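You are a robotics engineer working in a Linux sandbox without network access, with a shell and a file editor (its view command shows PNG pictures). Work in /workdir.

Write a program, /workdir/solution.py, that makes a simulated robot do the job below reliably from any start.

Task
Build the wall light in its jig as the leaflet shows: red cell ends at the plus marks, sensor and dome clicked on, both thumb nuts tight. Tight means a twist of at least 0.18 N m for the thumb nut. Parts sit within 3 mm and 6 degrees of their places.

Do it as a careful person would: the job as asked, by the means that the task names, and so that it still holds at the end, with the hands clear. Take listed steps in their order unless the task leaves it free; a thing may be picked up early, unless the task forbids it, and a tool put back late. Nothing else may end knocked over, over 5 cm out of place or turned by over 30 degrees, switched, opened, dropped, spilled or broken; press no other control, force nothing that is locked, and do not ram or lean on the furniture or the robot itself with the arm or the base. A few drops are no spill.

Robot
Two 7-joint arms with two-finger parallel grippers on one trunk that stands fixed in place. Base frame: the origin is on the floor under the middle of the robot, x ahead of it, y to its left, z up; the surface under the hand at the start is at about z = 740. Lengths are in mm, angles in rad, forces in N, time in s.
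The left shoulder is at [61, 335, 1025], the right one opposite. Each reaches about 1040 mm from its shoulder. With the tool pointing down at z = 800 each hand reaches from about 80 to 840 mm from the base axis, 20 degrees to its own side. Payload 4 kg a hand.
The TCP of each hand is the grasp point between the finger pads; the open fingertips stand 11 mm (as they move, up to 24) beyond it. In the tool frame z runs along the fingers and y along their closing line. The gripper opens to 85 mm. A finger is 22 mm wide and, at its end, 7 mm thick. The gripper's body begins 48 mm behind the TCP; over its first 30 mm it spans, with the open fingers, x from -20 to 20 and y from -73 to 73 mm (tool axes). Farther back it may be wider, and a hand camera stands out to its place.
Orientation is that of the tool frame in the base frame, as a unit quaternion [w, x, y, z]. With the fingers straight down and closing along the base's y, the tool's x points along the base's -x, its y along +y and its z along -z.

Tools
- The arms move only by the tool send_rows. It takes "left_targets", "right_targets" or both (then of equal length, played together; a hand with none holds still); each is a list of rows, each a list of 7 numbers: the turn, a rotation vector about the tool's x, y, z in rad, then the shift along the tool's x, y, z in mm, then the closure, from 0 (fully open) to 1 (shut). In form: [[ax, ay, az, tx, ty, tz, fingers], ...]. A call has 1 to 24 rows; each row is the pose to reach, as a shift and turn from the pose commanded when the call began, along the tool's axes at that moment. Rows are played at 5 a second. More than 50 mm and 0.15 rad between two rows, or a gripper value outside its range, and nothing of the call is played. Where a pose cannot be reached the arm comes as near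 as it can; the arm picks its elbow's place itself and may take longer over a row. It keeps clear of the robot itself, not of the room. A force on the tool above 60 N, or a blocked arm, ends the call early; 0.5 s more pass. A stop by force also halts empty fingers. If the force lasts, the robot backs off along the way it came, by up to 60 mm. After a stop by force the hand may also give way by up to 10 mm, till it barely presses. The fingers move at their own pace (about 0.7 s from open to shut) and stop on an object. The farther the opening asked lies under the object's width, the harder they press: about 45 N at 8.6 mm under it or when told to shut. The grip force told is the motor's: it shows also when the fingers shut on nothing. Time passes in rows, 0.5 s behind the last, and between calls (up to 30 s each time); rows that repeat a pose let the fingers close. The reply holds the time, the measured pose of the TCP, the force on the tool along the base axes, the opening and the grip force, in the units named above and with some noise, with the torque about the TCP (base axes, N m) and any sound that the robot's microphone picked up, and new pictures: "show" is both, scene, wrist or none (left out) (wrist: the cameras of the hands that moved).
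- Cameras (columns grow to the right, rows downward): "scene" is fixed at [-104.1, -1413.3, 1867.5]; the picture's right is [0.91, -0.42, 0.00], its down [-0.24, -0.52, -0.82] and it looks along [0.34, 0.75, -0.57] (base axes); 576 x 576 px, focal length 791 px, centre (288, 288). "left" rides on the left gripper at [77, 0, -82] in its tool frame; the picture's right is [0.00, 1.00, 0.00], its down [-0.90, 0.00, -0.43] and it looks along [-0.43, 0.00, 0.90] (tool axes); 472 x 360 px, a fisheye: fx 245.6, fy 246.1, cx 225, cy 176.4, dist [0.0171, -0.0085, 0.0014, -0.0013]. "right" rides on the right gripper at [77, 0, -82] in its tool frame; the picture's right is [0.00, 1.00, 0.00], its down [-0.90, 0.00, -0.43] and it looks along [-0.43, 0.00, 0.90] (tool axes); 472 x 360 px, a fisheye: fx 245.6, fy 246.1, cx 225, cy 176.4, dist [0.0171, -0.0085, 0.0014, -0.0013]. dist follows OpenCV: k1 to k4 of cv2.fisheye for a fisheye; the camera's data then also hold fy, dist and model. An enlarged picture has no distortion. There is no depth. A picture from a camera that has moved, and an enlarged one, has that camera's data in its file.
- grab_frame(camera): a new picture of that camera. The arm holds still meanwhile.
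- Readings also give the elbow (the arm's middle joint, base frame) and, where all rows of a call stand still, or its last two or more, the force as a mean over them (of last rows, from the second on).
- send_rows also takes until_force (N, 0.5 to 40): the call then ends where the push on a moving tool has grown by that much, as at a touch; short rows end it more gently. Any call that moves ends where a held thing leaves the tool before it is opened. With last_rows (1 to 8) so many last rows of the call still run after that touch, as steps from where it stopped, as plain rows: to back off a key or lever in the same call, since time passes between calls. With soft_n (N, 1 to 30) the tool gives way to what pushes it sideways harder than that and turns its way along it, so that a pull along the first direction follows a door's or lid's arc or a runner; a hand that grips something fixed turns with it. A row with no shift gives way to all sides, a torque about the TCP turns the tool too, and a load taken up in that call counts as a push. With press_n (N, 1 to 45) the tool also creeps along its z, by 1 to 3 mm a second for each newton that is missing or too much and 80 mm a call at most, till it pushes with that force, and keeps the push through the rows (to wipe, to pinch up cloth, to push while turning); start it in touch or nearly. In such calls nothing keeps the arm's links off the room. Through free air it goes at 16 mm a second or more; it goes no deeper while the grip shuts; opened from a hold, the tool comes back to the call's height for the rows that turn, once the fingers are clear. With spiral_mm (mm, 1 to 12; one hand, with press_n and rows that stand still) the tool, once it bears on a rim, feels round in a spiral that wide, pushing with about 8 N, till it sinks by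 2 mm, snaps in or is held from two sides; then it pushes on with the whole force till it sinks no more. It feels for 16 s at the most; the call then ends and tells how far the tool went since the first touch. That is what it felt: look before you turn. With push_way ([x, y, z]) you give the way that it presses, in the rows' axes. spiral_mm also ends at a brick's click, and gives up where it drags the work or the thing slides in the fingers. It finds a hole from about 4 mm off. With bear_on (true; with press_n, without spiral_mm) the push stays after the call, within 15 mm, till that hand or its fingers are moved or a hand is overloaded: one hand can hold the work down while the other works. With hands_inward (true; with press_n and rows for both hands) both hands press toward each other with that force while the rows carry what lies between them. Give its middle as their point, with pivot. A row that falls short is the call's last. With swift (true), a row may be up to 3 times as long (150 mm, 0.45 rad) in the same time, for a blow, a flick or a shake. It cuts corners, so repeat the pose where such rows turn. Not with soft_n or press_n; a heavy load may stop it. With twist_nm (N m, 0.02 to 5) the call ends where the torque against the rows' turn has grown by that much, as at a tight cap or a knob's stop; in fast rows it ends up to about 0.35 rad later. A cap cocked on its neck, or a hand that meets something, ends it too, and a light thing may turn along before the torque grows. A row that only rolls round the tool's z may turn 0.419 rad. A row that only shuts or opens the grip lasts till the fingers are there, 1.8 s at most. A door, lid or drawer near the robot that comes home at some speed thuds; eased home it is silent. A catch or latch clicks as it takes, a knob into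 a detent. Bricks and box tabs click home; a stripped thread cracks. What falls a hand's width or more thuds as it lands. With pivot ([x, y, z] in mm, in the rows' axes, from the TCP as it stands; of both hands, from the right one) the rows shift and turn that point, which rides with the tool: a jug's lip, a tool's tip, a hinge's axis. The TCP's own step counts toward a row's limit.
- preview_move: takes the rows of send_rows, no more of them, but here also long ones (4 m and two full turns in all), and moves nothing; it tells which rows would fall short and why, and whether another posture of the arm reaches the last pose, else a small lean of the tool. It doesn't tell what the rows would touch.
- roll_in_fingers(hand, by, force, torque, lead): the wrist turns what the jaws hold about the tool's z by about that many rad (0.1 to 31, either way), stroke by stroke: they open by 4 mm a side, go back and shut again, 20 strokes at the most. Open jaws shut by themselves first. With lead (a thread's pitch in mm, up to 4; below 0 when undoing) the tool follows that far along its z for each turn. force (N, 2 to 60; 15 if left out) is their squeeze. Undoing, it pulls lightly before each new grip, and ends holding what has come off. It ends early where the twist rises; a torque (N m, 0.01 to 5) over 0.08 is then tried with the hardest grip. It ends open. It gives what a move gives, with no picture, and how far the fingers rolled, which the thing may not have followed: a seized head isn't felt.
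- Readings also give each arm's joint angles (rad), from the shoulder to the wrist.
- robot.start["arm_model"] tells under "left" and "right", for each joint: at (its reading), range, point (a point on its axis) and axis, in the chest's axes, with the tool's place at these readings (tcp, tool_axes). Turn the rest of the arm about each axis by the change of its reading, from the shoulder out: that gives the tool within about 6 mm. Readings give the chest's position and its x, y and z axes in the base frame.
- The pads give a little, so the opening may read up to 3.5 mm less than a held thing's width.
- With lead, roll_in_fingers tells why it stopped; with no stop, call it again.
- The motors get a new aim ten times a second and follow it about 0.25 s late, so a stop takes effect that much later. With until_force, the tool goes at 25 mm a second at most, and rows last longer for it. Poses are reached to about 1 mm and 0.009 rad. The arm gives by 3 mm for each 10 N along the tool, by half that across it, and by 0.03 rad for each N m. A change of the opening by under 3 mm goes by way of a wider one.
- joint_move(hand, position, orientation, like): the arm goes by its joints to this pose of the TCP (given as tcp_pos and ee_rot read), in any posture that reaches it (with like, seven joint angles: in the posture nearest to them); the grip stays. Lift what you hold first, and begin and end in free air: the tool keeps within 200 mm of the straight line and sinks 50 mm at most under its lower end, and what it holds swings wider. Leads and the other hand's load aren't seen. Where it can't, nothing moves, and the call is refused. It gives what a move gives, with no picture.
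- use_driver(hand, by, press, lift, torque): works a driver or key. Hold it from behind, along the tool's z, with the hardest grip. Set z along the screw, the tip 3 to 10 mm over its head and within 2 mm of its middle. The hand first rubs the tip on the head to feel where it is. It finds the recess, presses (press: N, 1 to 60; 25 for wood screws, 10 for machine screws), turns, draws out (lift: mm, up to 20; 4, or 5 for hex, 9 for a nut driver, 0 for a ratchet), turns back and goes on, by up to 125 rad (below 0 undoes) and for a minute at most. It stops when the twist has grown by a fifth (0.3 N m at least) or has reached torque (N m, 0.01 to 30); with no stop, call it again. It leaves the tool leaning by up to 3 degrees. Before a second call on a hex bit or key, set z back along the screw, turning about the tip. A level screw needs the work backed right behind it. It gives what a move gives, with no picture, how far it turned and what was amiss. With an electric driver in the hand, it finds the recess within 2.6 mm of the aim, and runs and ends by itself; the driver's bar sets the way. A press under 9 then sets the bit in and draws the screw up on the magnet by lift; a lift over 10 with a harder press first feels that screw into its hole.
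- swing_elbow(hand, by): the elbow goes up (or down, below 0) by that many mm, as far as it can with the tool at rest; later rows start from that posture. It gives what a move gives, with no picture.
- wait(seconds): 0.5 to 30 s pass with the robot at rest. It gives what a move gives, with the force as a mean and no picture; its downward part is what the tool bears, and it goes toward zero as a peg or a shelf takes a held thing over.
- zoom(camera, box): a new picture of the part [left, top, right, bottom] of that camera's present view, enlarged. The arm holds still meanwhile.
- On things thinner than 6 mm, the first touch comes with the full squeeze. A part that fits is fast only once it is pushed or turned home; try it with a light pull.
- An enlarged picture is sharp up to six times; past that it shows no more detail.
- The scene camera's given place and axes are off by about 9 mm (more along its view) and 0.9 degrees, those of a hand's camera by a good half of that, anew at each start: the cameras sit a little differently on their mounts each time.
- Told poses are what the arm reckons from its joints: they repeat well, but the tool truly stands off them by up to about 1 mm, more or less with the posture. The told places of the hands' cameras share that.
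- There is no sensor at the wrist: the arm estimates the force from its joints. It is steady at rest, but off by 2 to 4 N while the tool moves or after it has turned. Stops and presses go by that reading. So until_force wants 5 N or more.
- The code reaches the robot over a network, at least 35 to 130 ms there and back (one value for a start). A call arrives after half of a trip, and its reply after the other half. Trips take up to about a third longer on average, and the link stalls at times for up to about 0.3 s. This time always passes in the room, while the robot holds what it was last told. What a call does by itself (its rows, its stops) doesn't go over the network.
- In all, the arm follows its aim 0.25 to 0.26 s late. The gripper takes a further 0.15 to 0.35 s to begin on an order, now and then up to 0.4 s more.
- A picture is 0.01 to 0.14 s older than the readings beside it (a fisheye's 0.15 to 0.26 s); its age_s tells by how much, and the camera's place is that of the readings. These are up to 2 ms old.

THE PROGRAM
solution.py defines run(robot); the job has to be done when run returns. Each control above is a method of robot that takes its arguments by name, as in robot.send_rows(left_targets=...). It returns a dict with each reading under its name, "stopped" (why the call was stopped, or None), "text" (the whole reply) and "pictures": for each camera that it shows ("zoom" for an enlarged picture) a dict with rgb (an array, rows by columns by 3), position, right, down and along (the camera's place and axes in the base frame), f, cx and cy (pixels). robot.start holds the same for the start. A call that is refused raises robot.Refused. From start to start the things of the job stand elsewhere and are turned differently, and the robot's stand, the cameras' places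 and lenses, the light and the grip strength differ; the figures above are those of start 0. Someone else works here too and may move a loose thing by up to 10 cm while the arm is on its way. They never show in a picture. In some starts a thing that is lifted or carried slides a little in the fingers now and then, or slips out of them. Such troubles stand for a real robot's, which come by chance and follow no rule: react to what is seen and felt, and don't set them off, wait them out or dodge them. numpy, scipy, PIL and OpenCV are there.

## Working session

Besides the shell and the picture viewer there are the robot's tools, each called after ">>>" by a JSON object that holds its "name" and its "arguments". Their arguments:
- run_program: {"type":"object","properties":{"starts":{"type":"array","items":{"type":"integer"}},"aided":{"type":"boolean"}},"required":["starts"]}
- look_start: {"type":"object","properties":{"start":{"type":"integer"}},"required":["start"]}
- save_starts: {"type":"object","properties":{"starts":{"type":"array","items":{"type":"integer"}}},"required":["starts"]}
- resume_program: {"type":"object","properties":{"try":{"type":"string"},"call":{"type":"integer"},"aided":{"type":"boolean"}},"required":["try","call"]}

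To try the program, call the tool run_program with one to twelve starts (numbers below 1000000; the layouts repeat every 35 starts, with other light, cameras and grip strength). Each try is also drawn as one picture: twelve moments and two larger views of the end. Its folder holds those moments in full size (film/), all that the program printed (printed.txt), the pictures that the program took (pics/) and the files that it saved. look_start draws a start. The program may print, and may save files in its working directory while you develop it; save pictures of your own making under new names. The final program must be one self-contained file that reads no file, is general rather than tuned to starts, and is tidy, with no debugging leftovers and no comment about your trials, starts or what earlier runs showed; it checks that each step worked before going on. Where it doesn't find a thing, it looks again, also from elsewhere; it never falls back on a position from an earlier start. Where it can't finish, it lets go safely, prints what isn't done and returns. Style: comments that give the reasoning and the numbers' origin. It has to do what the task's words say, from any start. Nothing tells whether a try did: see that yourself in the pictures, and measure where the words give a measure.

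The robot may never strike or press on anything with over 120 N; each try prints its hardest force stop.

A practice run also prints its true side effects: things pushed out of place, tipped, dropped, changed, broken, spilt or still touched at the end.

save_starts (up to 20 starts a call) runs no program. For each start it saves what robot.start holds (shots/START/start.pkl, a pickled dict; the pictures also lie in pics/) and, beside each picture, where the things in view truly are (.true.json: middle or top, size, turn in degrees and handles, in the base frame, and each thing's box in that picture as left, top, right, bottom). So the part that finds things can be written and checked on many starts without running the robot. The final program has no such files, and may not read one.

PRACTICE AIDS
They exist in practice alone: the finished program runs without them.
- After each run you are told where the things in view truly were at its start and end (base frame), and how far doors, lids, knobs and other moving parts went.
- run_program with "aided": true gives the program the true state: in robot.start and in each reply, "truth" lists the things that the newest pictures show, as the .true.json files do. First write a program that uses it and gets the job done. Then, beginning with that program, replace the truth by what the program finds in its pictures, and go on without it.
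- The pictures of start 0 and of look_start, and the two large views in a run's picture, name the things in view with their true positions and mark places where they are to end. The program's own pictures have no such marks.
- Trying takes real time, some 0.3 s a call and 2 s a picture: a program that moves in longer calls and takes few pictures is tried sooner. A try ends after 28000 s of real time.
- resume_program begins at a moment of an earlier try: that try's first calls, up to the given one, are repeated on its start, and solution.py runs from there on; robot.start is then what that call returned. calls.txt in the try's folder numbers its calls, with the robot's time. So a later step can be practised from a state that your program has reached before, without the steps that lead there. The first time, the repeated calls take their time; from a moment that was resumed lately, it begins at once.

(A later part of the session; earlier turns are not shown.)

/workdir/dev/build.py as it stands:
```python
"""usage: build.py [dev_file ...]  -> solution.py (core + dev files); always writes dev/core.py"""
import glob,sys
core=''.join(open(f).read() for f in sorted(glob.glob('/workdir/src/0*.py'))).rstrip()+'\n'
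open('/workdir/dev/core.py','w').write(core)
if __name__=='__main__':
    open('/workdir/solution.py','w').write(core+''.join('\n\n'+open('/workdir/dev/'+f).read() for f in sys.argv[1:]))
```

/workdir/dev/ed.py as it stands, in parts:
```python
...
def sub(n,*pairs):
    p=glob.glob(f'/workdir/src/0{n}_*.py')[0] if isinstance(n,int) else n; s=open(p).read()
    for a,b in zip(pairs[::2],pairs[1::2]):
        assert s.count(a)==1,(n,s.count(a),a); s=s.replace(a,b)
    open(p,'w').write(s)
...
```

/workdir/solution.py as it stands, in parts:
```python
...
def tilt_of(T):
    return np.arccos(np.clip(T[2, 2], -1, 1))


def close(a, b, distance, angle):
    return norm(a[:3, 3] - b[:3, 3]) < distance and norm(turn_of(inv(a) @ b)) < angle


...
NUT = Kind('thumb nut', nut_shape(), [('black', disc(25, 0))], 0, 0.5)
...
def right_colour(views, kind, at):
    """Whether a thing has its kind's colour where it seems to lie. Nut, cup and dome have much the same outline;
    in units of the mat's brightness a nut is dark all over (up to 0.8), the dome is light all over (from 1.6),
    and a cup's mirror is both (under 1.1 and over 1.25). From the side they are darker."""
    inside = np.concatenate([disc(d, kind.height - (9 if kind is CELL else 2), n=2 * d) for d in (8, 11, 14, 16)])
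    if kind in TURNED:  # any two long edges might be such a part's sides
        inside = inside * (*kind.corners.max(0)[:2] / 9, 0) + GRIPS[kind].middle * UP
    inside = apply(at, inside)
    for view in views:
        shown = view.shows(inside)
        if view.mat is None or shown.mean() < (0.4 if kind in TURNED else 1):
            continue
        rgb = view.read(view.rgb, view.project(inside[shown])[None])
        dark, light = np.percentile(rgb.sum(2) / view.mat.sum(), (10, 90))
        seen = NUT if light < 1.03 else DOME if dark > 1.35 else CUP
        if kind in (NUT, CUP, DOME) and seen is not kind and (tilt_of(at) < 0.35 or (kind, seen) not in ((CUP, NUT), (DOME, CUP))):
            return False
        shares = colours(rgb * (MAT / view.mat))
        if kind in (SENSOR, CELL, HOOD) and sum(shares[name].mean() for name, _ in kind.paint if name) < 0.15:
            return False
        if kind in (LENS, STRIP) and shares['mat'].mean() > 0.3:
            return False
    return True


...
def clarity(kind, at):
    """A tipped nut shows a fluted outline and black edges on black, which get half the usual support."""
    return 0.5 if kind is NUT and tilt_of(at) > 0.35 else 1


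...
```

```bash
cd /workdir; cat src/08_job.py
```

```text
# ----------------------------------------------------------------------------------------- the job

class Step(typing.NamedTuple):
    """A part, and where it sits on its carrier. `clicks` is how many parts are clicked on once it is."""
    kind: Kind
    carrier: Kind
    x: float
    z: float
    clicks: int = 0


STEPS = [Step(CASE, JIG, 0, 0),
         Step(BOARD, CASE, 104.8, 4), *[Step(CELL, CASE, x, 4) for x in BAYS],
         Step(STRIP, CASE, 0, 25),
         Step(SENSOR, STRIP, 0, 1.6, 1),
         *[Step(CUP, STRIP, x, 1.6) for x in sorted(LEDS)],
         *[Step(LENS, STRIP, x, 9.6) for x in (-65, 65)],
         Step(HOOD, STRIP, 0, -13),
         Step(DOME, HOOD, 0, 37, 2), *[Step(NUT, HOOD, x, 37) for x in STUDS]]
PITCH = 0.8  # of an M5 thread


class Job(Bench):
    def __init__(self, robot):
        super().__init__(robot)
        self.done, self.tight = {}, set()
        self.trail = []  # where the part in hand has been
        self.disturbed = False  # whether something may have fallen on the lamp

    def seat(self, step):
        return self.carrier(step.carrier).pose @ flat(step.x, 0, step.z)

    def sits(self, thing, step):
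        """Whether a thing is in its seat, with a margin to the 3 mm and 6 degrees asked, and fast if it has to be."""
        if thing.kind is not step.kind or self.call.clicks < step.clicks or step.kind is NUT and step not in self.tight:
            return False
        off = inv(nearest_alike(step.kind, self.seat(step), thing.pose)) @ thing.pose
        return norm(off[:2, 3]) < 2.5 and abs(off[2, 3]) < 2.5 and norm(turn_of(off)) < 0.085

    # ---- taking a part

    def free_spot(self, thing):
        """Poses on an empty bit of the mat in front of the jig, which both arms reach with ease."""
        kind, jig = thing.kind, self.carrier(JIG)
        yaws = (np.pi / 2, -np.pi / 2) if kind.radius > 100 else np.arange(12) * np.pi / 6
        spots = Chart((340, -160), np.array((jig.middle[0] - 100, 140)), 10).points(self.table).reshape(-1, 3)
        outline = np.concatenate([apply(flat(yaw=yaw), kind.shape.edges[::15, 0]) for yaw in yaws])[:, :2]
        others = cKDTree(np.concatenate([other.points[:, :2] for other in self.fixed + self.loose if other is not thing]))
        room = others.query(spots[:, None, :2] + outline)[0].min(1)
        spot = spots[np.argmax(np.minimum(room, 50) - norm(spots - thing.middle, axis=1) / 50 - abs(spots[:, 1]) / 40)]
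        return [flat(*spot, yaw) for yaw in yaws]

    def easiest(self, things, step):
        """(cost, one of these things, how to take it, where to put it down if it can't go straight to the seat)."""
        options = [(np.inf, None, None, None)]
        for stop_over in (False, True):
            for thing in things:
                if stop_over:
                    seats = self.free_spot(thing)
                elif thing.kind is step.kind and tilt_of(thing.pose) < 0.35:
                    seats = alike(step.kind, self.seat(step))
                else:
                    continue
                spot = seats[0][:3, 3]
                plan = plan_grip(self.arms, thing, self.relief(thing.middle, thing), seats, self.relief(spot, thing), stop_over)
                if plan:
                    doubt, detour = 10 * ramp(thing.score, 1.6, 1.2), 6 + 100 * (norm(spot - thing.middle) < 40)
                    options.append((plan.cost + doubt + detour * stop_over, thing, plan, seats if stop_over else None))
            if any(option[0] < (8 if step.kind.radius < 100 else 30) for option in options):
                break
        return min(options, key=lambda option: option[0])

    def choose(self, step):
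        """The next move. What has fallen on the jig comes first, and so does what leaves the fingers no room."""
        strays = [thing for thing in self.loose
                  if self.carrier(JIG).covers(thing.middle) or thing.kind is step.kind and tilt_of(thing.pose) > 0.35]
        things = sorted(strays, key=lambda thing: thing.points[:, 2].max())[-1:]
        best = _, first, plan, _ = self.easiest(things or [thing for thing in self.loose if thing.kind is step.kind], step)
        if first and self.relief(first.middle, first).crowding(plan.hand, plan.opening) > 15:
            fingers = apply(plan.hand, hand_points(round(plan.opening))[0])
            near = [thing for thing in self.loose if thing is not first and any(thing.covers(point, 2) for point in fingers)]
            best = min(best, self.easiest(near, step), key=lambda option: option[0])
        return best[1:]

    def inspect(self, thing, plan):
        """Look at a thing from above its grip. True if it lies as planned."""
        arm, kind = plan.arm, thing.kind
        planned = thing.pose = plan.hand @ plan.hold.held
        view, level = arm.zoom(thing.points, 14), tilt_of(planned) < 0.03 and kind is not CELL
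        turn = np.pi / kind.ways if kind in (BOARD, SENSOR) else 6 / kind.radius * bool(kind.ways)  # unsure from afar
        if level or kind is CELL:  # a cell may lie askew on its rack
            spread, spans = (9, 9, 2, 0.003, 0.003, turn) if level else (9, 9, 4, 0, 0.1, turn), (10, 10, 0, 0, 0, turn)
        else:
            spread, spans = (2, 2, 2, 0.03, 0.03, 0.03), (3, 3, 3, 0, 0, 0)
        at, support = self.measure(view, thing, spread, spans)
        if kind.radius > 100:
            thing.pose = fit_lengthwise([arm.frame()], kind.shape, at, self.covers(thing))[0]
            at, support = self.measure(view, thing, (1, *spread[1:]), (2, 2, 0, 0, 0, 0.01))
        if support < SHOWS * clarity(kind, at) or not right_colour([view], kind, at):
            self.mistaken.append(Thing(kind, planned))
            raise Failed(f'the {kind.name} is not where it was seen')
        thing.pose, thing.score = view.at_height(at, planned[2, 3]) if level else at, 2.5
        return norm(apply(thing.pose, kind.corners) - apply(planned, kind.corners), axis=1).max() < 7

    def reach_for(self, thing, plan):
        arm, hand = plan.arm, thing.pose @ inv(plan.hold.held)
        if not close(arm.aim, hand, np.inf, 0.1):
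            arm.move(raised(hand, HOVER - 15))
        if all(arm.lower(hand, 9) > 3 for _ in range(2)):  # far out, the force reading alone may stop it once
            arm.shunned.append(hand)
            raise Failed(f'the fingers met something above the {thing.kind.name}')
        return hand

    def rake(self, thing, plan):
        """Draw a lens sideways: toward the hand, or away from the jig if it lies upside down."""
        arm, hand = plan.arm, self.reach_for(thing, plan)
        toward = thing.middle - self.carrier(JIG).middle if rolled_over(plan.hold.held) else -hand[:3, 2]
        way = unit(thing.pose[:3, 1] * (1, 1, 0) * (thing.pose[:2, 1] @ toward[:2]))
        arm.play([pose(way * distance) @ hand for distance in range(5, 60, 5)], until_force=8)
        thing.pose = pose(way * ((arm.pose - hand)[:3, 3] @ way - 5)) @ thing.pose  # the fingers began 5 mm behind it
        arm.move(pose(5 * UP - 6 * way) @ arm.aim)
        arm.let_go()

    def pick(self, thing, plan):
        arm, kind, hold = plan.arm, thing.kind, plan.hold
        hand = self.reach_for(thing, plan)
        arm.set_opening(hold.grip.width - 9)  # the full squeeze
        if abs(arm.width - hold.grip.width) > 4.5:
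            arm.shunned.append(hand)
            raise Failed(f'the fingers closed to {arm.width:.0f} mm where the {kind.name} was')
        stray = inv(arm.pose) @ hand
        thing.pose = arm.pose @ flat(y=-stray[1, 3]) @ stray @ hold.held  # the fingers centre it
        if tilt_of(thing.pose) < 0.35:
            view = arm.zoom(thing.points, 6)
            spread = (2, 0.5, 1, 0.01 * (kind is not CELL), 0.005, 0.03 * bool(kind.ways))
            at, support = self.measure(view, thing, spread, (5, 1, 0, 0, 0, 0) if hold.proper else (9, 5, 0, 0, 0, 5 / kind.radius))
            if support < 0.5 * SHOWS:  # it is dark between the fingers
                raise Failed(f'the {kind.name} does not show between the fingers as it should')
            thing.pose = view.at_height(at, thing.pose[2, 3])
        arm.load, arm.held = thing, inv(arm.pose) @ thing.pose

    def carry(self, arm, goal, descend=True):
        """Take the load to a goal, or to as low above it as is safe from all sides."""
        poses = plan_carry(arm, goal, self.relief(arm.pose[:3, 3] / 2 + goal[:3, 3] / 2, arm.load, 700))
        if descend or poses[-1][2, 3] < goal[2, 3]:
            poses += plumb(poses[-1], goal[2, 3])
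        try:
            arm.go(poses)
        finally:
            reached = np.argmin([norm(at[:3, 3] - arm.pose[:3, 3]) for at in poses])
            self.trail += [(at @ arm.held)[:3, 3] for at in poses[:reached + 1]]
            arm.load.pose = arm.pose @ arm.held

    def hand_over(self, giver):
        """Pass a part that has rolled over to the other hand, which takes it from its top. Gives that arm."""
        taker, = (arm for arm in self.arms if arm is not giver)
        thing, grip = giver.load, GRIPS[giver.load.kind]
        held = holds(thing.kind)[0].held @ flat(grip.slide * np.sign(inv(giver.held)[0, 3]))
        angle, yaw = (np.pi - tilt_of(giver.held)) / 2, 0 if grip.slide else np.pi / 4  # side by side, or else crosswise

        def facing(arm, share):
            """From pointing down (0) to pointing at the spot where the hands meet (1)."""
            spot = 400, arm.sign * 150 * (1 - share) - 60, self.table + 150
            return hand_pose(spot, yaw, (-arm.sign * share * angle, 0, 0)) @ flat(z=-65 * share)

        def lean(arm, end):
            now = norm(lean_and_yaw(arm.aim)[0]) / angle
            for share in np.linspace(now, end, int(abs(end - now) * angle / 0.45) + 2)[1:]:  # in stages, to keep the elbow up
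                arm.lift_elbow(50)
                arm.go(arm.line(arm.aim, facing(arm, share), 20, 0.12))
        self.carry(giver, facing(giver, 0))
        taker.asked = grip.width + 18
        self.travel(taker, facing(taker, 0))
        try:
            for arm in (taker, giver):
                lean(arm, 1)
            goal = pose((giver.pose @ giver.held - taker.aim @ held)[:3, 3]) @ taker.aim
            taker.move(goal @ flat(z=-55))
            taker.play(taker.line(taker.aim, goal, 5, 0.1) + [goal], until_force=9)
            taker.set_opening(grip.width - 9)
            if abs(taker.width - grip.width) < 2:
                giver.load, taker.load, taker.held = None, thing, held
        finally:
            for arm in sorted(self.arms, key=lambda arm: arm.load is not None):
                if not arm.load or arm.empty:
                    arm.load = None
                    arm.set_opening(grip.width + 12)
                arm.move(arm.aim @ flat(z=-55))
            for arm in self.arms:
                lean(arm, 0)
        if not taker.load:
            raise Failed(f'the {taker.side} hand did not get hold of the {thing.kind.name}')
        self.park(giver)
        return taker

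    def put_down(self, arm, spots):
        thing, spot = arm.load, spots[0][:3, 3]
        if rolled_over(arm.held):
            arm = self.hand_over(arm)
        _, hand = plan_setting(arm, thing.kind, arm.held, arm.width, arm.pose, spots, self.relief(spot, thing))
        self.carry(arm, raised(hand, 20))
        arm.lower(hand, 6, past=1)
        thing.pose = hand @ arm.held
        arm.let_go()
        if tilt_of(thing.pose) < 0.6:  # from there it falls on its foot
            thing.pose = flat(*thing.pose[:2, 3], self.table, yaw_of(thing.pose))
        else:
            self.loose.remove(thing)
            self.search_for(thing.kind, [spot])

    # ---- seating a part

    def see_seat(self, view, step, part):
        """Measure a step's carrier, which has a little play on its own seat. Gives the view's error, as `register` does."""
        error, carrier = self.register(view, self.seat(step)[:3, 3], part), self.carrier(step.carrier)
        for below in (below for below in self.done if below.kind is step.carrier):
            middle = nearest_alike(below.kind, self.seat(below), carrier.pose)
            at, support = fit([view], below.kind.shape, middle, (0.7, 0.7, 0.3, 0, 0, 0.004), (1.3, 1.3, 0, 0, 0, 0), self.covers(carrier))
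            if support > 0.6 * SHOWS:
                carrier.pose = raised(at, middle[2, 3] - at[2, 3])
        return error

    def aim(self, arm, step):
        """Bring the part near its seat and measure both from one spot, so that the errors of arm and camera
        cancel. Gives the hand's pose that seats the part."""
        thing, kind, seat = arm.load, step.kind, self.seat(step)
        _, hand = plan_setting(arm, kind, arm.held, arm.width, arm.pose, alike(kind, seat), self.relief(seat[:3, 3], thing))
        above = raised(hand, GRIPS[kind].entry + 20)
        spot = apply(seat, [(x, y, 0) for x in np.linspace(-1, 1, 15) * (kind.radius + 10) for y in (-27, 27)])
        if kind.radius > 40:  # a long part would hide its seat, so it is held to one side
            sides = [flat((100 if kind is HOOD else 85) * side, -kind.radius / 3 * np.sign(hand[1, 0])) @ above for side in BOTH]
            self.carry(arm, min(sides, key=lambda at: arm.strain(at) + abs(at[0, 3] - arm.pose[0, 3]) / 100), False)
            views = [arm.zoom(thing.points, 8), arm.zoom(spot, 15)]
        else:
            self.carry(arm, above)
            views = [arm.zoom(np.r_[thing.points, spot], 4)]
        self.check_hold(arm, views[0], 8)
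        error, seat = self.see_seat(views[-1], step, thing), self.seat(step)
        if kind is NUT:  # the stud has play in the hood's hole
            seat = fit(views, STUD.shape, seat, (0.7, 0.7, 0, 0, 0, 0), (1.5, 1.5, 0, 0, 0, 0), [(NUT.shape, thing.pose)])[0]
        return nearest_alike(kind, views[-1].at_height(error @ seat, seat[2, 3]), thing.pose) @ inv(arm.held)

    def check_hold(self, arm, view, doubt):
        """Measure the part in the hand, whose ends may have slid by `doubt` mm. Its depth and pitch show poorly,
        so they are kept unless it clearly has."""
        thing, kind = arm.load, arm.load.kind
        roll, turn = kind is not CELL, 0.03 * bool(kind.ways)
        thing.pose = arm.pose @ arm.held @ flat(yaw=0 if kind.ways else yaw_of(inv(arm.held)))
        kept, support = self.measure(view, thing, (1, 0.5, 1, 0.005 * roll, 0.005, turn), None)
        # It can only slide along the pads and swivel between them.
        order = [0, 1, 2, 3, 4, 5] if abs(thing.pose[:3, 1] @ arm.pose[:3, 1]) > 0.7 else [1, 0, 2, 4, 3, 5]
        slid, better = self.measure(view, thing, np.take((5, 1, 5, 0.05 * roll, 0.2, turn), order),
                                    np.take((10, 1, 7, 0, doubt / (kind.radius + 15), 0), order))
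        if max(support, better) < 0.8 * SHOWS:
            raise Failed(f'the {kind.name} does not show in the hand as it should')
        thing.pose = slid if better > support + 0.1 else view.at_height(kept, thing.pose[2, 3])
        arm.held = inv(arm.pose) @ thing.pose

    def insert(self, arm, step, hand, radius):
        """Lower the part into its seat. Where it catches on a rim, lift it a little and try round about."""
        arm.move(raised(hand, arm.aim[2, 3] - hand[2, 3]))
        allowed = 8 if step.kind is NUT else 1.7  # a nut slides down the stud's tip to 6 mm above the hood
        goals = [hand, hand] + [pose(shift) @ hand for shift in disc(2 * radius, 0, n=6)[[0, 3, 1, 4, 2, 5]]]
        goals += [hand @ flat(yaw=side * radius / step.kind.radius) for side in BOTH if step.kind.ways]
        gap = None
        for goal in goals:
            if gap and step.kind is STRIP:  # it has 0.5 mm of play on the studs' shanks: slide it over their shoulders
                arm.play(arm.line(raised(arm.aim, -1.5), raised(goal, gap - 1.5), 0.5, 0.004))
            elif gap:
                arm.move(raised(goal, gap + 2.5))
            gap = arm.lower(goal, 9 if step.clicks else 7, past=5 if step.clicks else 2)
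            if arm.empty or (self.call.clicks >= step.clicks if step.clicks else gap < allowed):
                return True
        # A part that caught at one end has swivelled in the fingers: lift it well clear, and see how it hangs.
        arm.go(plumb(arm.aim, hand[2, 3] + 1.5 * GRIPS[step.kind].entry + 15, 10))
        arm.load.pose = arm.pose @ arm.held
        self.check_hold(arm, arm.zoom(arm.load.points, 20), 8 + GRIPS[step.kind].entry / 2)
        return False

    def screw(self, arm, step):
        """Run the nut down till it is tight, which takes some 38 rad. Then add a margin, as far as the pads hold."""
        arm.load = None  # from here on it must not be lifted: the lamp would come with it
        self.tight.discard(step)
        for _ in range(6):
            why = arm.roll(31, torque=0.21, lead=PITCH)
            if 'twist' in why:
                arm.roll(0.4, torque=0.3)
                self.tight.add(step)
                return
            if 'nothing' in why:
                break
        raise Failed(f"the nut did not come tight: {why or 'it turns on and on'}")

    def look_at_seat(self, arm, thing, step):
        """Measure a part and its carrier in one close-up. True if the part shows there."""
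        kind, thing.pose = step.kind, nearest_alike(step.kind, self.seat(step), thing.pose)
        view = arm.zoom(thing.points, 18)
        self.see_seat(view, step, thing)
        spread = (2, 2, 1, 0.03 * (kind is not CELL), 0.03, 0.05 * bool(kind.ways))
        thing.pose, support = self.measure(view, thing, spread, (3, 3, 1, 0, 0, 0))
        return support > SHOWS

    def place(self, arm, step):
        thing, seat = arm.load, self.seat(step)
        if step.kind is NUT and close(thing.pose, seat, 8, np.inf):  # it is on its thread, and may be cocked
            arm.load = None
            arm.roll(-np.pi)
        elif not any(self.insert(arm, step, self.aim(arm, step), radius) for radius in (0.8, 1.6)):
            raise Failed(f'the {step.kind.name} does not go into its seat')
        self.trail.append(seat[:3, 3])
        thing.pose = arm.pose @ arm.held
        if step.kind is NUT and not (arm.load and arm.empty):
            self.screw(arm, step)
            thing.pose = self.seat(step)
        arm.let_go()
        if not self.look_at_seat(arm, thing, step):
            raise Failed(f'the {step.kind.name} does not show in its seat')

    # ---- mishaps

    def recover(self, arm, thing):
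        """Set down what is still in the hand, or else look for it."""
        self.disturbed |= any(self.carrier(JIG).covers(spot, thing.kind.radius) for spot in self.trail)
        if arm.load and not arm.empty:
            with contextlib.suppress(Failed):
                self.put_down(arm, self.free_spot(thing))
                return
        if arm.load and not arm.empty:
            arm.lower(raised(arm.aim, self.table - thing.points[:, 2].min()), 6)
        arm.let_go()
        self.loose.remove(thing)
        self.search_for(thing.kind, self.trail)

    def undo(self, step):
        """Count a part as loose again, with all that lies on it."""
        thing = self.done[step]
        for other in STEPS[STEPS.index(step):]:
            upper = self.done.get(other)
            if upper and (upper.covers(thing.middle) or thing.covers(upper.middle)):
                if other in self.tight or self.call.clicks >= other.clicks > 0:
                    raise Stuck(f'the {step.kind.name} is out of place, and the {other.kind.name} is already fast')
                self.fixed.remove(upper)
                self.loose.append(self.done.pop(other))

    def review(self):
        """After a fall on the lamp, see whether the parts that lie open are still in their seats."""
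        self.disturbed = False
        for step, thing in list(self.done.items()):
            above = [self.done[other] for other in STEPS[STEPS.index(step) + 1:] if other in self.done]
            if step.kind in (BOARD, CELL, CUP, LENS) and not any(other.covers(thing.middle) for other in above):
                if not (self.look_at_seat(self.look_down(thing.middle), thing, step) and self.sits(thing, step)):
                    print(f'A {step.kind.name} has left its seat.')
                    self.undo(step)
                    self.loose.remove(thing)
                    self.search_for(step.kind, [thing.middle])

    def attempt(self, step):
        """Move one thing, toward getting this step done."""
        if self.disturbed and not any(self.carrier(JIG).covers(thing.middle) for thing in self.loose):
            self.review()
            return
        thing, plan, spots = self.choose(step)
        if not thing:
            self.loose = [thing for thing in self.loose if thing.kind is not step.kind]
            self.search_for(step.kind, [])
            return
        self.clear_of(plan.arm)
        plan.arm.asked, self.trail = plan.opening, [thing.middle]
        self.travel(plan.arm, raised(plan.hand, HOVER))
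        try:
            if not self.inspect(thing, plan):
                return
            if plan.hold.grip is RAKE:
                self.rake(thing, plan)
                return
            self.pick(thing, plan)
            if spots:
                self.put_down(plan.arm, spots)
            else:
                self.place(plan.arm, step)
        except Failed as trouble:
            print(f'Trying again: {trouble}.')
            self.recover(next((arm for arm in self.arms if arm.load), plan.arm), thing)

    def next_step(self):
        for step in STEPS:
            if step in self.done and self.call.clicks < step.clicks:
                print(f'The {step.kind.name} has popped off.')
                self.undo(step)
            if step not in self.done:
                thing = next((thing for thing in self.loose if self.sits(thing, step)), None)
                if not thing:
                    return step
                self.loose.remove(thing)
                self.fixed.append(thing)
                self.done[step] = thing
        return None

    def build(self):
        self.survey()
        tries = dict.fromkeys(STEPS, 0)
        while step := self.next_step():
            tries[step] += 1
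            if tries[step] > 14:
                raise Stuck(f'the {step.kind.name} would not go in place')
            try:
                self.attempt(step)
            except Failed as trouble:
                print(f'Trying again: {trouble}.')

    def withdraw(self):
        for arm in self.arms:
            with contextlib.suppress(Failed, Stuck):
                if arm.load:
                    self.put_down(arm, self.free_spot(arm.load))
            with contextlib.suppress(Failed):
                self.park(arm)


def run(robot):
    job = Job(robot)
    try:
        job.build()
        print('The wall light is built.')
    except (Failed, Stuck) as trouble:
        print(f'Giving up: {trouble}. Not done:', ', '.join(step.kind.name for step in STEPS if step not in job.done))
    job.withdraw()
```

```bash
cd /workdir; grep -n "lens\|hold\|lowered\|INSERT\|PRINT\|reg\|carrier" runs/038_start28/out.txt | cut -c1-170 | head -90
```

```text
1:[2 0] STEP 13 lens
3:[4 573] PICK lens [485.   0. 745.] tilt=0 right cost=2.2 open=51 lean=[-0. -0.  0.] yaw=-59
4:[5 573]   fit#0 v2 lens m=0.84 d=[-0.46 -0.7   0.39] [ 0  0 -1] z=740.4
5:[6 577]   lowered err=[-0.   0.2  0.2] [-4 -3 -1] F=[ 0.3 -1.4  0.8]
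6:[8 578]   fit#1 v3 lens m=0.70 d=[ 0.34 -0.25  0.46] [-1  1 -1] z=740.5
8:[11 581]   fit#2 v4 lens m=0.71 d=[ 0.29 -0.04  0.39] [-1  1  0] z=808.8
9:[11 581]   fit#3 v4 lens m=0.80 d=[ 0.35 -0.33  0.61] [-37   1   0] z=809.0
10:[11 581]   hold d=[-0.01 -0.02 -0.  ] [-1  1  0]
11:[11 581]   reg v5 err=[ 1.  -0.6 -0.1] -6 m=0.40
12:[11 581]   carrier d=[-0.26 -0.19  0.  ] [0 0 4] m=0.54
13:[13 586]   lowered err=[0.9 0.2 0.4] [-1 -2 -2] F=[0.2 0.3 4.7]
14:[13 586] INSERT lens ok=True calls=2
15:[16 589]   reg v6 err=[ 0.5 -0.7  0.8] 0 m=0.52
16:[16 589]   carrier d=[ 0.07 -0.13  0.  ] [0 0 0] m=0.73
17:[16 589]   fit#4 v6 lens m=0.69 d=[-0.01  1.38 -0.6 ] [-9  7 -6] z=779.8
18:[16 589] SEAT lens shows=True sits=True off=[ 0.06  1.25 -0.6 ] [-9  7 -6]
19:[16 589] STEP 14 lens
23:[20 597]   lowered err=[-0.1  0.4 -1.3] [-5 -1  1] F=[ 0.9 -1.5  1.7]
27:[24 606]   lowered err=[ 0.8 -0.5  0.2] [ 2  1 -3] F=[2.1 0.  2.9]
28:[26 608] STEP 14 lens
29:[27 611] PICK lens [ 627. -205.  747.] tilt=19 right cost=5.9 open=51 lean=[ 6. -0.  0.] yaw=-106
30:[28 611]   fit#8 v10 lens m=0.65 d=[0.88 1.16 0.41] [10  1  3] z=742.2
31:[29 615]   lowered err=[-0.2 -0.2 -0.2] [-3  4 -2] F=[-3.   0.   0.3]
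32:[31 617]   fit#9 v11 lens m=0.48 d=[-0.16  0.54 -1.22] [-3  1 -3] z=740.9
34:[34 621]   fit#10 v12 lens m=0.47 d=[-0.4   0.17 -1.34] [-1  1  0] z=806.4
35:[34 621]   fit#11 v12 lens m=0.49 d=[ 0.16  0.22 -1.72] [0 5 0] z=806.0
36:[34 621]   hold d=[ 0.66 -0.02 -0.  ] [-1  1  0]
37:[34 621]   reg v13 err=[ 0.3 -0.1  0.1] 4 m=0.50
38:[34 621]   carrier d=[-0.1  -0.25  0.  ] [ 0  0 -2] m=0.57
40:[36 625]   lowered err=[-0.2  0.9  6.3] [ 1  2 -2] F=[ 0.5  0.8 -0.6]
42:[38 628]   lowered err=[-0.1  1.1  6.6] [ 0  0 -2] F=[0.7 0.3 0.7]
44:[40 630]   lowered err=[0.3 0.8 6.8] [ 0  0 -2] F=[0.9 2.9 0.8]
46:[42 632]   lowered err=[0.3 0.3 6.3] [ 0  0 -2] F=[ 0.1 -2.8  0.5]
48:[44 634]   lowered err=[0.5 0.3 6.7] [ 0  0 -2] F=[ 1.3 -0.8  1.3]
50:[46 636]   lowered err=[0.6 0.4 6.5] [ 0  0 -2] F=[0.  0.5 2.3]
52:[48 639]   lowered err=[0.2 0.3 6.3] [ 0  0 -2] F=[ 0.9 -0.4  1. ]
54:[50 641]   lowered err=[0.  0.5 6.5] [ 0  0 -2] F=[-0.1 -1.5  1.2]
56:[52 643]   lowered err=[0.3 0.3 6.6] [3 2 2] F=[ 0.8  0.  -0.5]
58:[54 646]   lowered err=[0.2 0.5 6.4] [5 2 3] F=[-0.7  0.1  1.6]
59:[56 647]   fit#12 v14 lens m=0.32 d=[-0.23  0.29  0.03] [-1  0 13] z=807.6
60:[56 647]   fit#13 v14 lens m=0.40 d=[-1.59  0.56 -3.79] [-1 23  1] z=803.8
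61:[56 647]   hold d=[-0.25  0.3  -0.  ] [-1  0 13]
62:[56 647] INSERT lens ok=False calls=22
63:[59 650]   fit#14 v15 lens m=0.41 d=[-0.17  0.13 -0.64] [0 0 3] z=808.1
64:[59 650]   fit#15 v15 lens m=0.45 d=[-1.29 -0.2  -1.22] [ -1  -2 -14] z=807.5
65:[59 650]   hold d=[0.34 0.03 0.  ] [0 0 3]
66:[59 650]   reg v16 err=[0.5 0.  0. ] -0 m=0.47
67:[59 650]   carrier d=[0.02 0.13 0.  ] [0 0 1] m=0.59
69:[61 654]   lowered err=[-0.2  0.4  6.4] [7 1 1] F=[ 0.2 -0.6 -0.3]
71:[63 656]   lowered err=[0.2 0.5 6.4] [3 5 2] F=[-0.6 -0.8 -0.9]
73:[65 658]   lowered err=[-0.4  0.7  7. ] [ 0 -1  2] F=[-0.5 -1.1  2.4]
75:[67 661]   lowered err=[ 0.7 -0.   6.2] [ 0 -1  2] F=[-2.3  0.4  0.9]
77:[69 663]   lowered err=[-0.2  0.3  7.1] [ 4 -2  4] F=[0.9 0.4 2. ]
79:[71 665]   lowered err=[0.6 0.1 6.4] [ 2  4 -4] F=[-1.6  2.   1. ]
81:[73 667]   lowered err=[ 0.6 -0.1  6.6] [ 2  4 -4] F=[1.  0.  2.2]
83:[75 669]   lowered err=[ 0.1 -0.   6.9] [ 2  1 -4] F=[-0.2 -1.8  2.3]
85:[77 672]   lowered err=[-0.3  0.2  6.7] [0 1 1] F=[ 0.6 -0.4  1.5]
87:[79 674]   lowered err=[0.4 0.6 6.8] [-2 -2  0] F=[ 0.9  1.4 -0.6]
88:[81 675]   fit#16 v17 lens m=0.32 d=[-0.12  0.07 -0.4 ] [ 0  0 -4] z=806.9
89:[81 675]   fit#17 v17 lens m=0.45 d=[-3.68  0.05 -2.99] [-7 51 -7] z=804.3
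90:[81 675]   hold d=[-3.68  0.05 -2.99] [-7 51 -7]
91:[81 675] INSERT lens ok=False calls=22
92:[81 675] PRINT Trying again: the lens does not go into its seat.
95:[83 683]   lowered err=[-0.6  0.4  1.8] [-2  2 -1] F=[-2.1 -2.1 -0.1]
96:[85 685] STEP 14 lens
97:[87 688]   reg v18 err=[-0.2  1.3 -1.1] 2 m=0.55
98:[87 688]   carrier d=[-0.25 -0.08  0.  ] [ 0  0 -2] m=0.61
101:[89 690]   reg v19 err=[ 0.3  0.9 -0.5] 2 m=0.53
102:[89 690]   carrier d=[0.11 0.04 0.  ] [0 0 1] m=0.71
105:[91 692]   reg v20 err=[-0.1  1.   1.2] 5 m=0.44
106:[91 692]   carrier d=[ 0.07 -0.04  0.  ] [ 0  0 -1] m=0.85
109:[93 694]   reg v21 err=[0.5 0.7 1.4] 2 m=0.51
110:[93 694]   carrier d=[ 0.22 -0.17  0.  ] [0 0 2] m=0.79
111:[93 694]   fit#21 v21 lens m=0.57 d=[0.22 2.09 0.32] [-6 -3  1] z=780.7
112:[93 694] SEAT lens shows=True sits=True off=[0.44 1.91 0.32] [-6 -3 -1]
113:[93 694] STEP 14 lens
115:[97 704] PICK lens [340.  -0. 745.] tilt=0 left cost=2.6 open=51 lean=[-0. -0.  0.] yaw=-60
116:[98 704]   fit#22 v22 lens m=0.85 d=[2.06 2.17 0.36] [  0   0 -14] z=740.4
117:[99 707]   lowered err=[-0.3 -0.3  1.1] [-2  1 -2] F=[0.5 0.9 1.2]
118:[101 709]   fit#23 v23 lens m=0.77 d=[0.68 0.05 0.84] [-3  1  0] z=740.8
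120:[104 714]   fit#24 v24 lens m=0.71 d=[0.69 0.02 0.92] [-1  0  0] z=809.6
121:[104 714]   fit#25 v24 lens m=0.78 d=[ 0.81 -0.23  1.06] [-34  -4   0] z=809.8
122:[104 714]   hold d=[ 0.01 -0.04  0.  ] [-1  0  0]
123:[104 714]   reg v25 err=[1.4 0.  0. ] 1 m=0.46
124:[104 714]   carrier d=[-0.25 -0.15  0.  ] [ 0  0 -1] m=0.62
125:[106 718]   lowered err=[ 0.5 -0.4  0.5] [ 0 -4  3] F=[-0.1 -1.   5. ]
126:[106 718] INSERT lens ok=True calls=2
127:[109 721]   reg v26 err=[ 0.8 -0.1  0.2] 5 m=0.59
128:[109 721]   carrier d=[-0.03  0.01  0.  ] [0 0 0] m=0.77
129:[109 721]   fit#26 v26 lens m=0.57 d=[ 0.79  0.51 -0.27] [-1  5  0] z=780.1
```

```bash
cd /workdir; cat dev/fault.py dev/fast.py dev/res.sh dev/s.sh dev/f.sh dev/ed.py
```

```text
# dev only: let parts go on the way, to practise the recovery
_FT = dict(armed=False, hit=set(), rng=None, rate={CUP: 0.15, CELL: 0.25}, other=0.45)
def _arm_fault(job, step):
    if _FT['rng'] is None: _FT['rng'] = np.random.default_rng(int(abs(job.arms[0].mount[0, 3]) * 1e4) + 1)
    _FT['armed'] = step not in _FT['hit'] and _FT['rng'].random() < _FT['rate'].get(step.kind, _FT['other'])
    _FT['hit'].add(step)
_wrap(Job, 'attempt', None, _arm_fault)
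_go = Arm.go
def _go2(arm, poses, **how):
    if arm.load and not how and _FT['armed']:
        _FT['armed'] = False
        k = _FT['rng'].integers(5, len(poses) + 5); part = (poses + poses[-1:] * 5)[:k]
        if len(part) > 20: arm.play(part[:-20]); part = part[-20:]
        rows = arm.rows(part)
        for r in rows[-3:]: r[6] = 1 - (arm.width + 5) / 85
        arm.follow(arm.call('send_rows', **{arm.side + '_targets': rows}), part[-1])
        arm.play([arm.aim])
        _say('FAULT', arm.load.kind.name, f'{k}/{len(poses)}', (arm.pose @ arm.held)[:3, 3].round(), 'empty' if arm.empty else f'w={arm.width}')
        raise Failed('injected')
    _go(arm, poses, **how)
Arm.go = _go2
# dev only: leave the nuts on their studs unscrewed
def _screw(job, arm, step): arm.load = None; job.tight.add(step)
Job.screw = _screw
_seat = Job.seat
Job.seat = lambda job, step: raised(_seat(job, step), 5.2 * (step in job.tight))
#!/bin/bash
# usage: res.sh RUN_startS call [dev files]
cd /workdir/dev; r=$1; c=$2; shift 2; python build.py hook.py "$@"; sed -i "s/^RESUME = None.*/RESUME = ('$r', $c)/" ../solution.py
#!/bin/bash
for d in /workdir/runs/$1_start*; do echo "== ${d##*start}"; grep -E 'PRINT|EXAMINE|PUTDOWN|END|Error|sits=False|ok=False|calls=([5-9]|[1-9][0-9])|FAULT|thud|pop|crack' $d/out.txt | grep -v "> None" | sed 's/  */ /g' | sed 's/; the commanded pose.*//' | cut -c1-${3:-170} | head -${2:-25}; done
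#!/bin/bash
for d in /workdir/runs/$1_start*; do echo -n "== ${d##*start}: "; grep -E 'PRINT|EXAMINE|PUTDOWN|END|Error|sits=False|ok=False|FAULT|pop|crack' $d/out.txt | grep -v "injected" | sed -E 's/  */ /g; s/; the commanded pose.*//; s/^\[([0-9]+) [0-9]+\]/\1/; s/.*EXAMINE.*None.*/-/; s/.*EXAMINE.*-> \[.* ([0-9]+)\.[0-9 ]*\] tilt=([0-9]+).*/z\1t\2/; s/.*PUTDOWN.*/PD/; s/ FAULT (.*) [0-9]+\/.* (empty|w=.*)/ *\1/; s/PRINT (Trying again: the )?//; s/Not done.*//; s/reflector |thumb |driver |lamp |back //g; s/ off=.*//; s/real.*//' | cut -c1-70 | head -${2:-70} | tr '\n' ' '; echo; done
import glob
def sub(n,*pairs):
    p=glob.glob(f'/workdir/src/0{n}_*.py')[0] if isinstance(n,int) else n; s=open(p).read()
    for a,b in zip(pairs[::2],pairs[1::2]):
        assert s.count(a)==1,(n,s.count(a),a); s=s.replace(a,b)
    open(p,'w').write(s)
def between(n,a,b,new):
    p=glob.glob(f'/workdir/src/0{n}_*.py')[0]; s=open(p).read()
    assert s.count(a)==1,(n,a); i=s.index(a); j=s.index(b,i+1) if b else len(s)
    open(p,'w').write(s[:i]+new+s[j:])
```

```bash
cd /workdir; cp -r src src_v2_039; cd dev; grep -n "0\.35" ../src/*.py | cut -c1-170; cat > /tmp/e.py <<'E'
from ed import *
sub(1,"def close(a, b, distance, angle):","""def tipped(T):
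    return tilt_of(T) > 0.25  # a cell that lies askew on its rack has up to 0.2


def close(a, b, distance, angle):""")
sub(4,"(tilt_of(at) < 0.35 or (kind, seen)","(not tipped(at) or (kind, seen)","kind is NUT and tilt_of(at) > 0.35","kind is NUT and tipped(at)")
sub(8,"thing.kind is step.kind and tilt_of(thing.pose) < 0.35","thing.kind is step.kind and not tipped(thing.pose)",
"thing.kind is step.kind and tilt_of(thing.pose) > 0.35","thing.kind is step.kind and tipped(thing.pose)",
"        if tilt_of(thing.pose) < 0.35:","        if not tipped(thing.pose):")
E
PYTHONPATH=. python /tmp/e.py; python build.py; cd ..; python -c "import solution"; wc solution.py
```

```text
../src/02_parts.py:137:JIG = Kind('jig', jig_shape(), [('pale', rect(329, 88, 0))], 2, 0.35)
../src/02_parts.py:142:STRIP = Kind('lamp strip', strip_shape(), [('white', rect(267, 40, 0))], 2, 0.35)
../src/03_vision.py:170:        score = sum(weight * view.support(edges, poses, 0.35 * step) for view, edges, weight in seen)
../src/04_find.py:115:        if kind in (NUT, CUP, DOME) and seen is not kind and (tilt_of(at) < 0.35 or (kind, seen) not in ((CUP, NUT), (DOME, CUP))):
../src/04_find.py:183:    return 0.5 if kind is NUT and tilt_of(at) > 0.35 else 1
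../src/08_job.py:60:                elif thing.kind is step.kind and tilt_of(thing.pose) < 0.35:
../src/08_job.py:76:                  if self.carrier(JIG).covers(thing.middle) or thing.kind is step.kind and tilt_of(thing.pose) > 0.35]
../src/08_job.py:133:        if tilt_of(thing.pose) < 0.35:
  1963  13695 104874 solution.py
```

>>> {"name": "run_program", "arguments": {"starts": [40,41]}}

```text
start 40: the program ran to its end; ended at 850 s after 280 calls; force stops 0; side effects: none; picture: runs/040_start40/film.png
truly, at the start (base frame, mm): back case middle [637.0, 256.0, 771.0], turned -89.0 degrees; light hood middle [633.0, -125.0, 761.0], turned -90.0 degrees; lamp strip middle [712.0, 155.0, 755.0], turned -92.0 degrees; lithium cell middle [409.0, 459.0, 749.0], turned 1.0 degrees; lithium cell middle [542.0, 364.0, 753.0], turned 2.0 degrees; lithium cell middle [508.0, 266.0, 753.0], turned 0.0 degrees; driver board middle [579.0, 243.0, 749.0], turned 6.0 degrees; reflector cup middle [349.0, -31.0, 748.0], turned 61.0 degrees; reflector cup middle [301.0, -159.0, 748.0], turned 54.0 degrees; reflector cup middle [404.0, -128.0, 748.0], turned 166.0 degrees; reflector cup middle [434.0, 89.0, 748.0], turned -115.0 degrees; reflector cup middle [588.0, -368.0, 748.0], turned 68.0 degrees; reflector cup middle [546.0, -169.0, 748.0], turned 15.0 degrees; triple lens middle [519.0, -235.0, 745.0], turned -18.0 degrees; triple lens middle [710.0, -151.0, 745.0], turned -104.0 degrees; sensor block middle [440.0, 195.0, 749.0], turned -104.0 degrees
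truly, at the end (base frame, mm): back case middle [533.0, 41.0, 777.0], turned -90.0 degrees; light hood middle [534.0, 40.0, 779.0], turned -90.0 degrees; lamp strip middle [533.0, 41.0, 774.0], turned -90.0 degrees; lithium cell middle [534.0, 54.0, 759.0], turned -90.0 degrees; lithium cell middle [533.0, 123.0, 759.0], turned -90.0 degrees; lithium cell middle [534.0, -15.0, 759.0], turned -90.0 degrees; reflector cup middle [533.0, 136.0, 781.0], turned -115.0 degrees; triple lens middle [533.0, -24.0, 786.0], turned -89.0 degrees; triple lens middle [533.0, 105.0, 786.0], turned -90.0 degrees; sensor block middle [533.0, 41.0, 782.0], turned -90.0 degrees; sensor dome middle [534.0, 40.0, 805.0], turned -55.0 degrees; thumb nut middle [533.0, 168.0, 803.0], turned -52.0 degrees; plug block middle [593.0, -570.0, 750.0], turned -90.0 degrees; lower shell middle [513.0, -641.0, 751.0], turned -90.0 degrees; torch battery middle [598.0, -640.0, 752.0], turned -90.0 degrees
Trying again: the back case left the fingers on the way.
The wall light is built.

start 41: the program ran to its end; ended at 1169 s after 447 calls; force stops 0; side effects: none; picture: runs/040_start41/film.png
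truly, at the start (base frame, mm): back case middle [632.0, 239.0, 771.0], turned -90.0 degrees; light hood middle [609.0, -127.0, 761.0], turned 88.0 degrees; lamp strip middle [715.0, 140.0, 755.0], turned -90.0 degrees; lithium cell middle [386.0, 279.0, 749.0], turned 106.0 degrees; lithium cell middle [508.0, 314.0, 753.0], turned 0.0 degrees; lithium cell middle [510.0, 214.0, 749.0], turned 0.0 degrees; driver board middle [449.0, 451.0, 749.0], turned 110.0 degrees; reflector cup middle [587.0, -374.0, 748.0], turned -5.0 degrees; reflector cup middle [687.0, -47.0, 748.0], turned 142.0 degrees; reflector cup middle [692.0, -238.0, 748.0], turned -169.0 degrees; reflector cup middle [412.0, -57.0, 748.0], turned 66.0 degrees; reflector cup middle [541.0, -317.0, 748.0], turned -131.0 degrees; reflector cup middle [817.0, -310.0, 748.0], turned 43.0 degrees; triple lens middle [424.0, 79.0, 745.0], turned 84.0 degrees; triple lens middle [689.0, -150.0, 745.0], turned 99.0 degrees; sensor block middle [447.0, 181.0, 749.0], turned 100.0 degrees
truly, at the end (base frame, mm): back case middle [533.0, 41.0, 777.0], turned -90.0 degrees; light hood middle [533.0, 41.0, 779.0], turned 90.0 degrees; triple lens middle [535.0, 105.0, 786.0], turned 90.0 degrees; triple lens middle [534.0, -25.0, 786.0], turned 90.0 degrees; sensor dome middle [533.0, 41.0, 805.0], turned -5.0 degrees; thumb nut middle [534.0, 168.0, 803.0], turned -39.0 degrees; thumb nut middle [533.0, -86.0, 803.0], turned -121.0 degrees; plug block middle [593.0, -570.0, 750.0], turned -90.0 degrees; lower shell middle [513.0, -641.0, 751.0], turned -90.0 degrees; torch battery middle [598.0, -640.0, 752.0], turned -90.0 degrees
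Trying again: the driver board left the fingers on the way.
Trying again: the cell left the fingers on the way.
Trying again: the fingers closed to 26 mm where the cell was.
Trying again: the thumb nut left the fingers on the way.
Trying again: the nut did not come tight: the grip shut on nothing.
Trying again: the thumb nut is not where it was seen.
The wall light is built.
```

View /workdir/runs/040_start41/film.png

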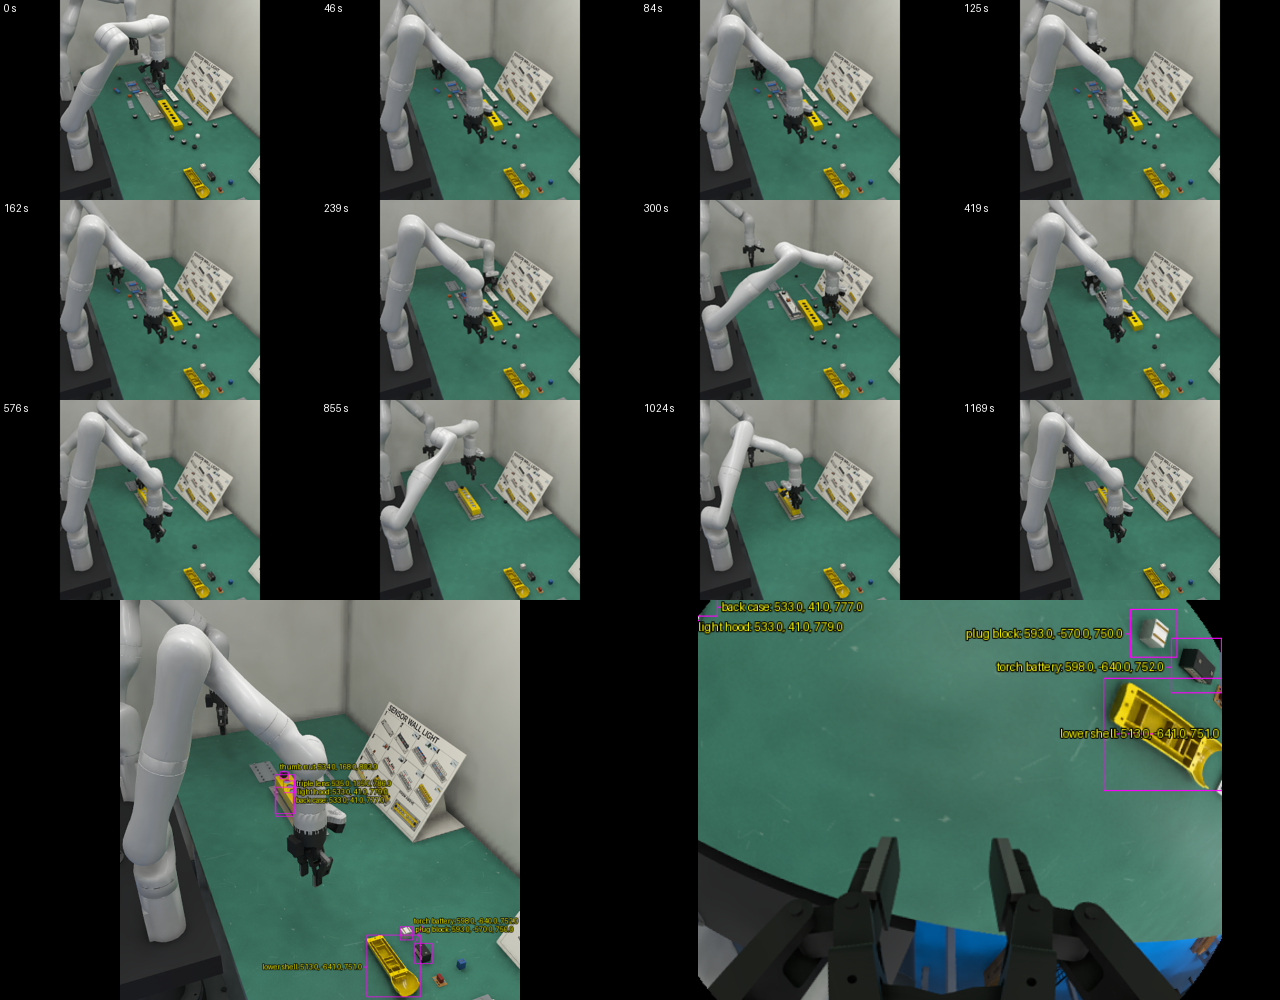

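```bash
cd /workdir; cat runs/040_start41/printed.txt; grep -n "roll" runs/040_start41/calls.txt | cut -c1-300; ls runs/040_start41
```

```text
Trying again: the driver board left the fingers on the way.
Trying again: the cell left the fingers on the way.
Trying again: the fingers closed to 26 mm where the cell was.
Trying again: the thumb nut left the fingers on the way.
Trying again: the nut did not come tight: the grip shut on nothing.
Trying again: the thumb nut is not where it was seen.
The wall light is built.
293:293 575.9 s roll_in_fingers
294:294 648.1 s roll_in_fingers
295:295 687.9 s roll_in_fingers
296:296 700.2 s roll_in_fingers
351:351 809.0 s roll_in_fingers
439:439 1024.0 s roll_in_fingers
440:440 1083.6 s roll_in_fingers
441:441 1149.8 s roll_in_fingers
442:442 1162.3 s roll_in_fingers
calls.txt
film
film.png
pics
printed.txt
solution.py
```

```bash
cd /workdir; sed -n 300,375p runs/040_start41/calls.txt | tr '\n' ';'; echo; ls runs/040_start41/pics | tail -75 | tr '\n' ' '; cat dev/mv.py
```

```text
300 706.3 s send_rows;301 709.1 s send_rows;302 709.2 s zoom;303 712.6 s send_rows;304 714.0 s send_rows;305 714.1 s zoom;306 717.8 s send_rows;307 719.0 s send_rows;308 720.4 s send_rows;309 722.4 s send_rows;310 722.5 s grab_frame;311 724.7 s send_rows;312 724.8 s zoom;313 727.0 s send_rows;314 728.2 s send_rows;315 728.3 s zoom;316 735.6 s send_rows;317 737.1 s swing_elbow;318 737.1 s zoom;319 740.6 s send_rows;320 741.8 s send_rows;321 747.6 s send_rows;322 748.4 s send_rows;323 750.4 s send_rows;324 751.5 s send_rows;325 752.9 s send_rows;326 755.4 s send_rows;327 755.4 s grab_frame;328 757.2 s send_rows;329 757.3 s zoom;330 760.0 s send_rows;331 760.0 s zoom;332 764.7 s send_rows;333 764.8 s zoom;334 768.2 s send_rows;335 769.4 s send_rows;336 769.5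 s zoom;337 773.4 s send_rows;338 773.5 s zoom;339 774.6 s send_rows;340 776.6 s send_rows;341 777.4 s send_rows;342 778.7 s send_rows;343 779.5 s send_rows;344 780.7 s send_rows;345 781.5 s send_rows;346 782.8 s send_rows;347 783.5 s send_rows;348 784.7 s send_rows;349 785.5 s send_rows;350 786.8 s send_rows;351 809.0 s roll_in_fingers;352 810.2 s send_rows;353 811.6 s send_rows;354 814.2 s send_rows;355 814.3 s grab_frame;356 816.1 s send_rows;357 816.2 s zoom;358 819.0 s send_rows;359 819.0 s zoom;360 822.4 s send_rows;361 822.5 s zoom;362 825.1 s send_rows;363 825.2 s zoom;364 828.8 s send_rows;365 828.9 s zoom;366 831.5 s send_rows;367 831.6 s zoom;368 835.5 s send_rows;369 835.6 s zoom;370 838.2 s send_rows;371 838.3 s zoom;372 842.0 s send_rows;373 842.1 s zoom;374 844.7 s send_rows;375 844.8 s zoom;
374_zoom.png 377_zoom.json 377_zoom.png 380_zoom.json 380_zoom.png 382_zoom.json 382_zoom.png 400_right.json 400_right.png 402_zoom.json 402_zoom.png 404_zoom.json 404_zoom.png 406_zoom.json 406_zoom.png 408_zoom.json 408_zoom.png 410_zoom.json 410_zoom.png 412_zoom.json 412_zoom.png 414_zoom.json 414_zoom.png 416_zoom.json 416_zoom.png 418_zoom.json 418_zoom.png 420_zoom.json 420_zoom.png 422_zoom.json 422_zoom.png 424_zoom.json 424_zoom.png 427_zoom.json 427_zoom.png 429_zoom.json 429_zoom.png 431_zoom.json 431_zoom.png 439_zoom.json 439_zoom.png 441_zoom.json 441_zoom.png 443_zoom.json 443_zoom.png 445_left.json 445_left.png 448_right.json 448_right.png 450_right.json 450_right.png 452_zoom.json 452_zoom.png 455_zoom.json 455_zoom.png 457_zoom.json 457_zoom.png 462_right.json 462_right.png 464_zoom.json 464_zoom.png 466_zoom.json 466_zoom.png 468_zoom.json 468_zoom.png 471_zoom.json 471_zoom.png 479_zoom.json 479_zoom.png 482_zoom.json 482_zoom.png 484_zoom.json 484_zoom.png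 496_zoom.json 496_zoom.png """mv.py cols scale run:id,id ..."""
from t import *
ims=[];lab=[]
for a in sys.argv[3:]:
    run,ids=a.split(':'); run=run.replace('_','_start'); L=log(run)
    for i in map(int,ids.split(',')):
        items=[(KINDS[f['kind']].shape,f['at']) for f in L['fits'] if f['view']==i]+[(KINDS[x['kind']].shape,x['at']) for x in L['exams'] if i in x['views'] and x['at'] is not None]
        ims.append(draw(vw(L,i),items if float(sys.argv[2])>0 else [],abs(float(sys.argv[2])))); lab.append(f'{run[9:]}:{i}')
mont(ims,int(sys.argv[1]),'/workdir/tmp/m.png',1,lab)
```

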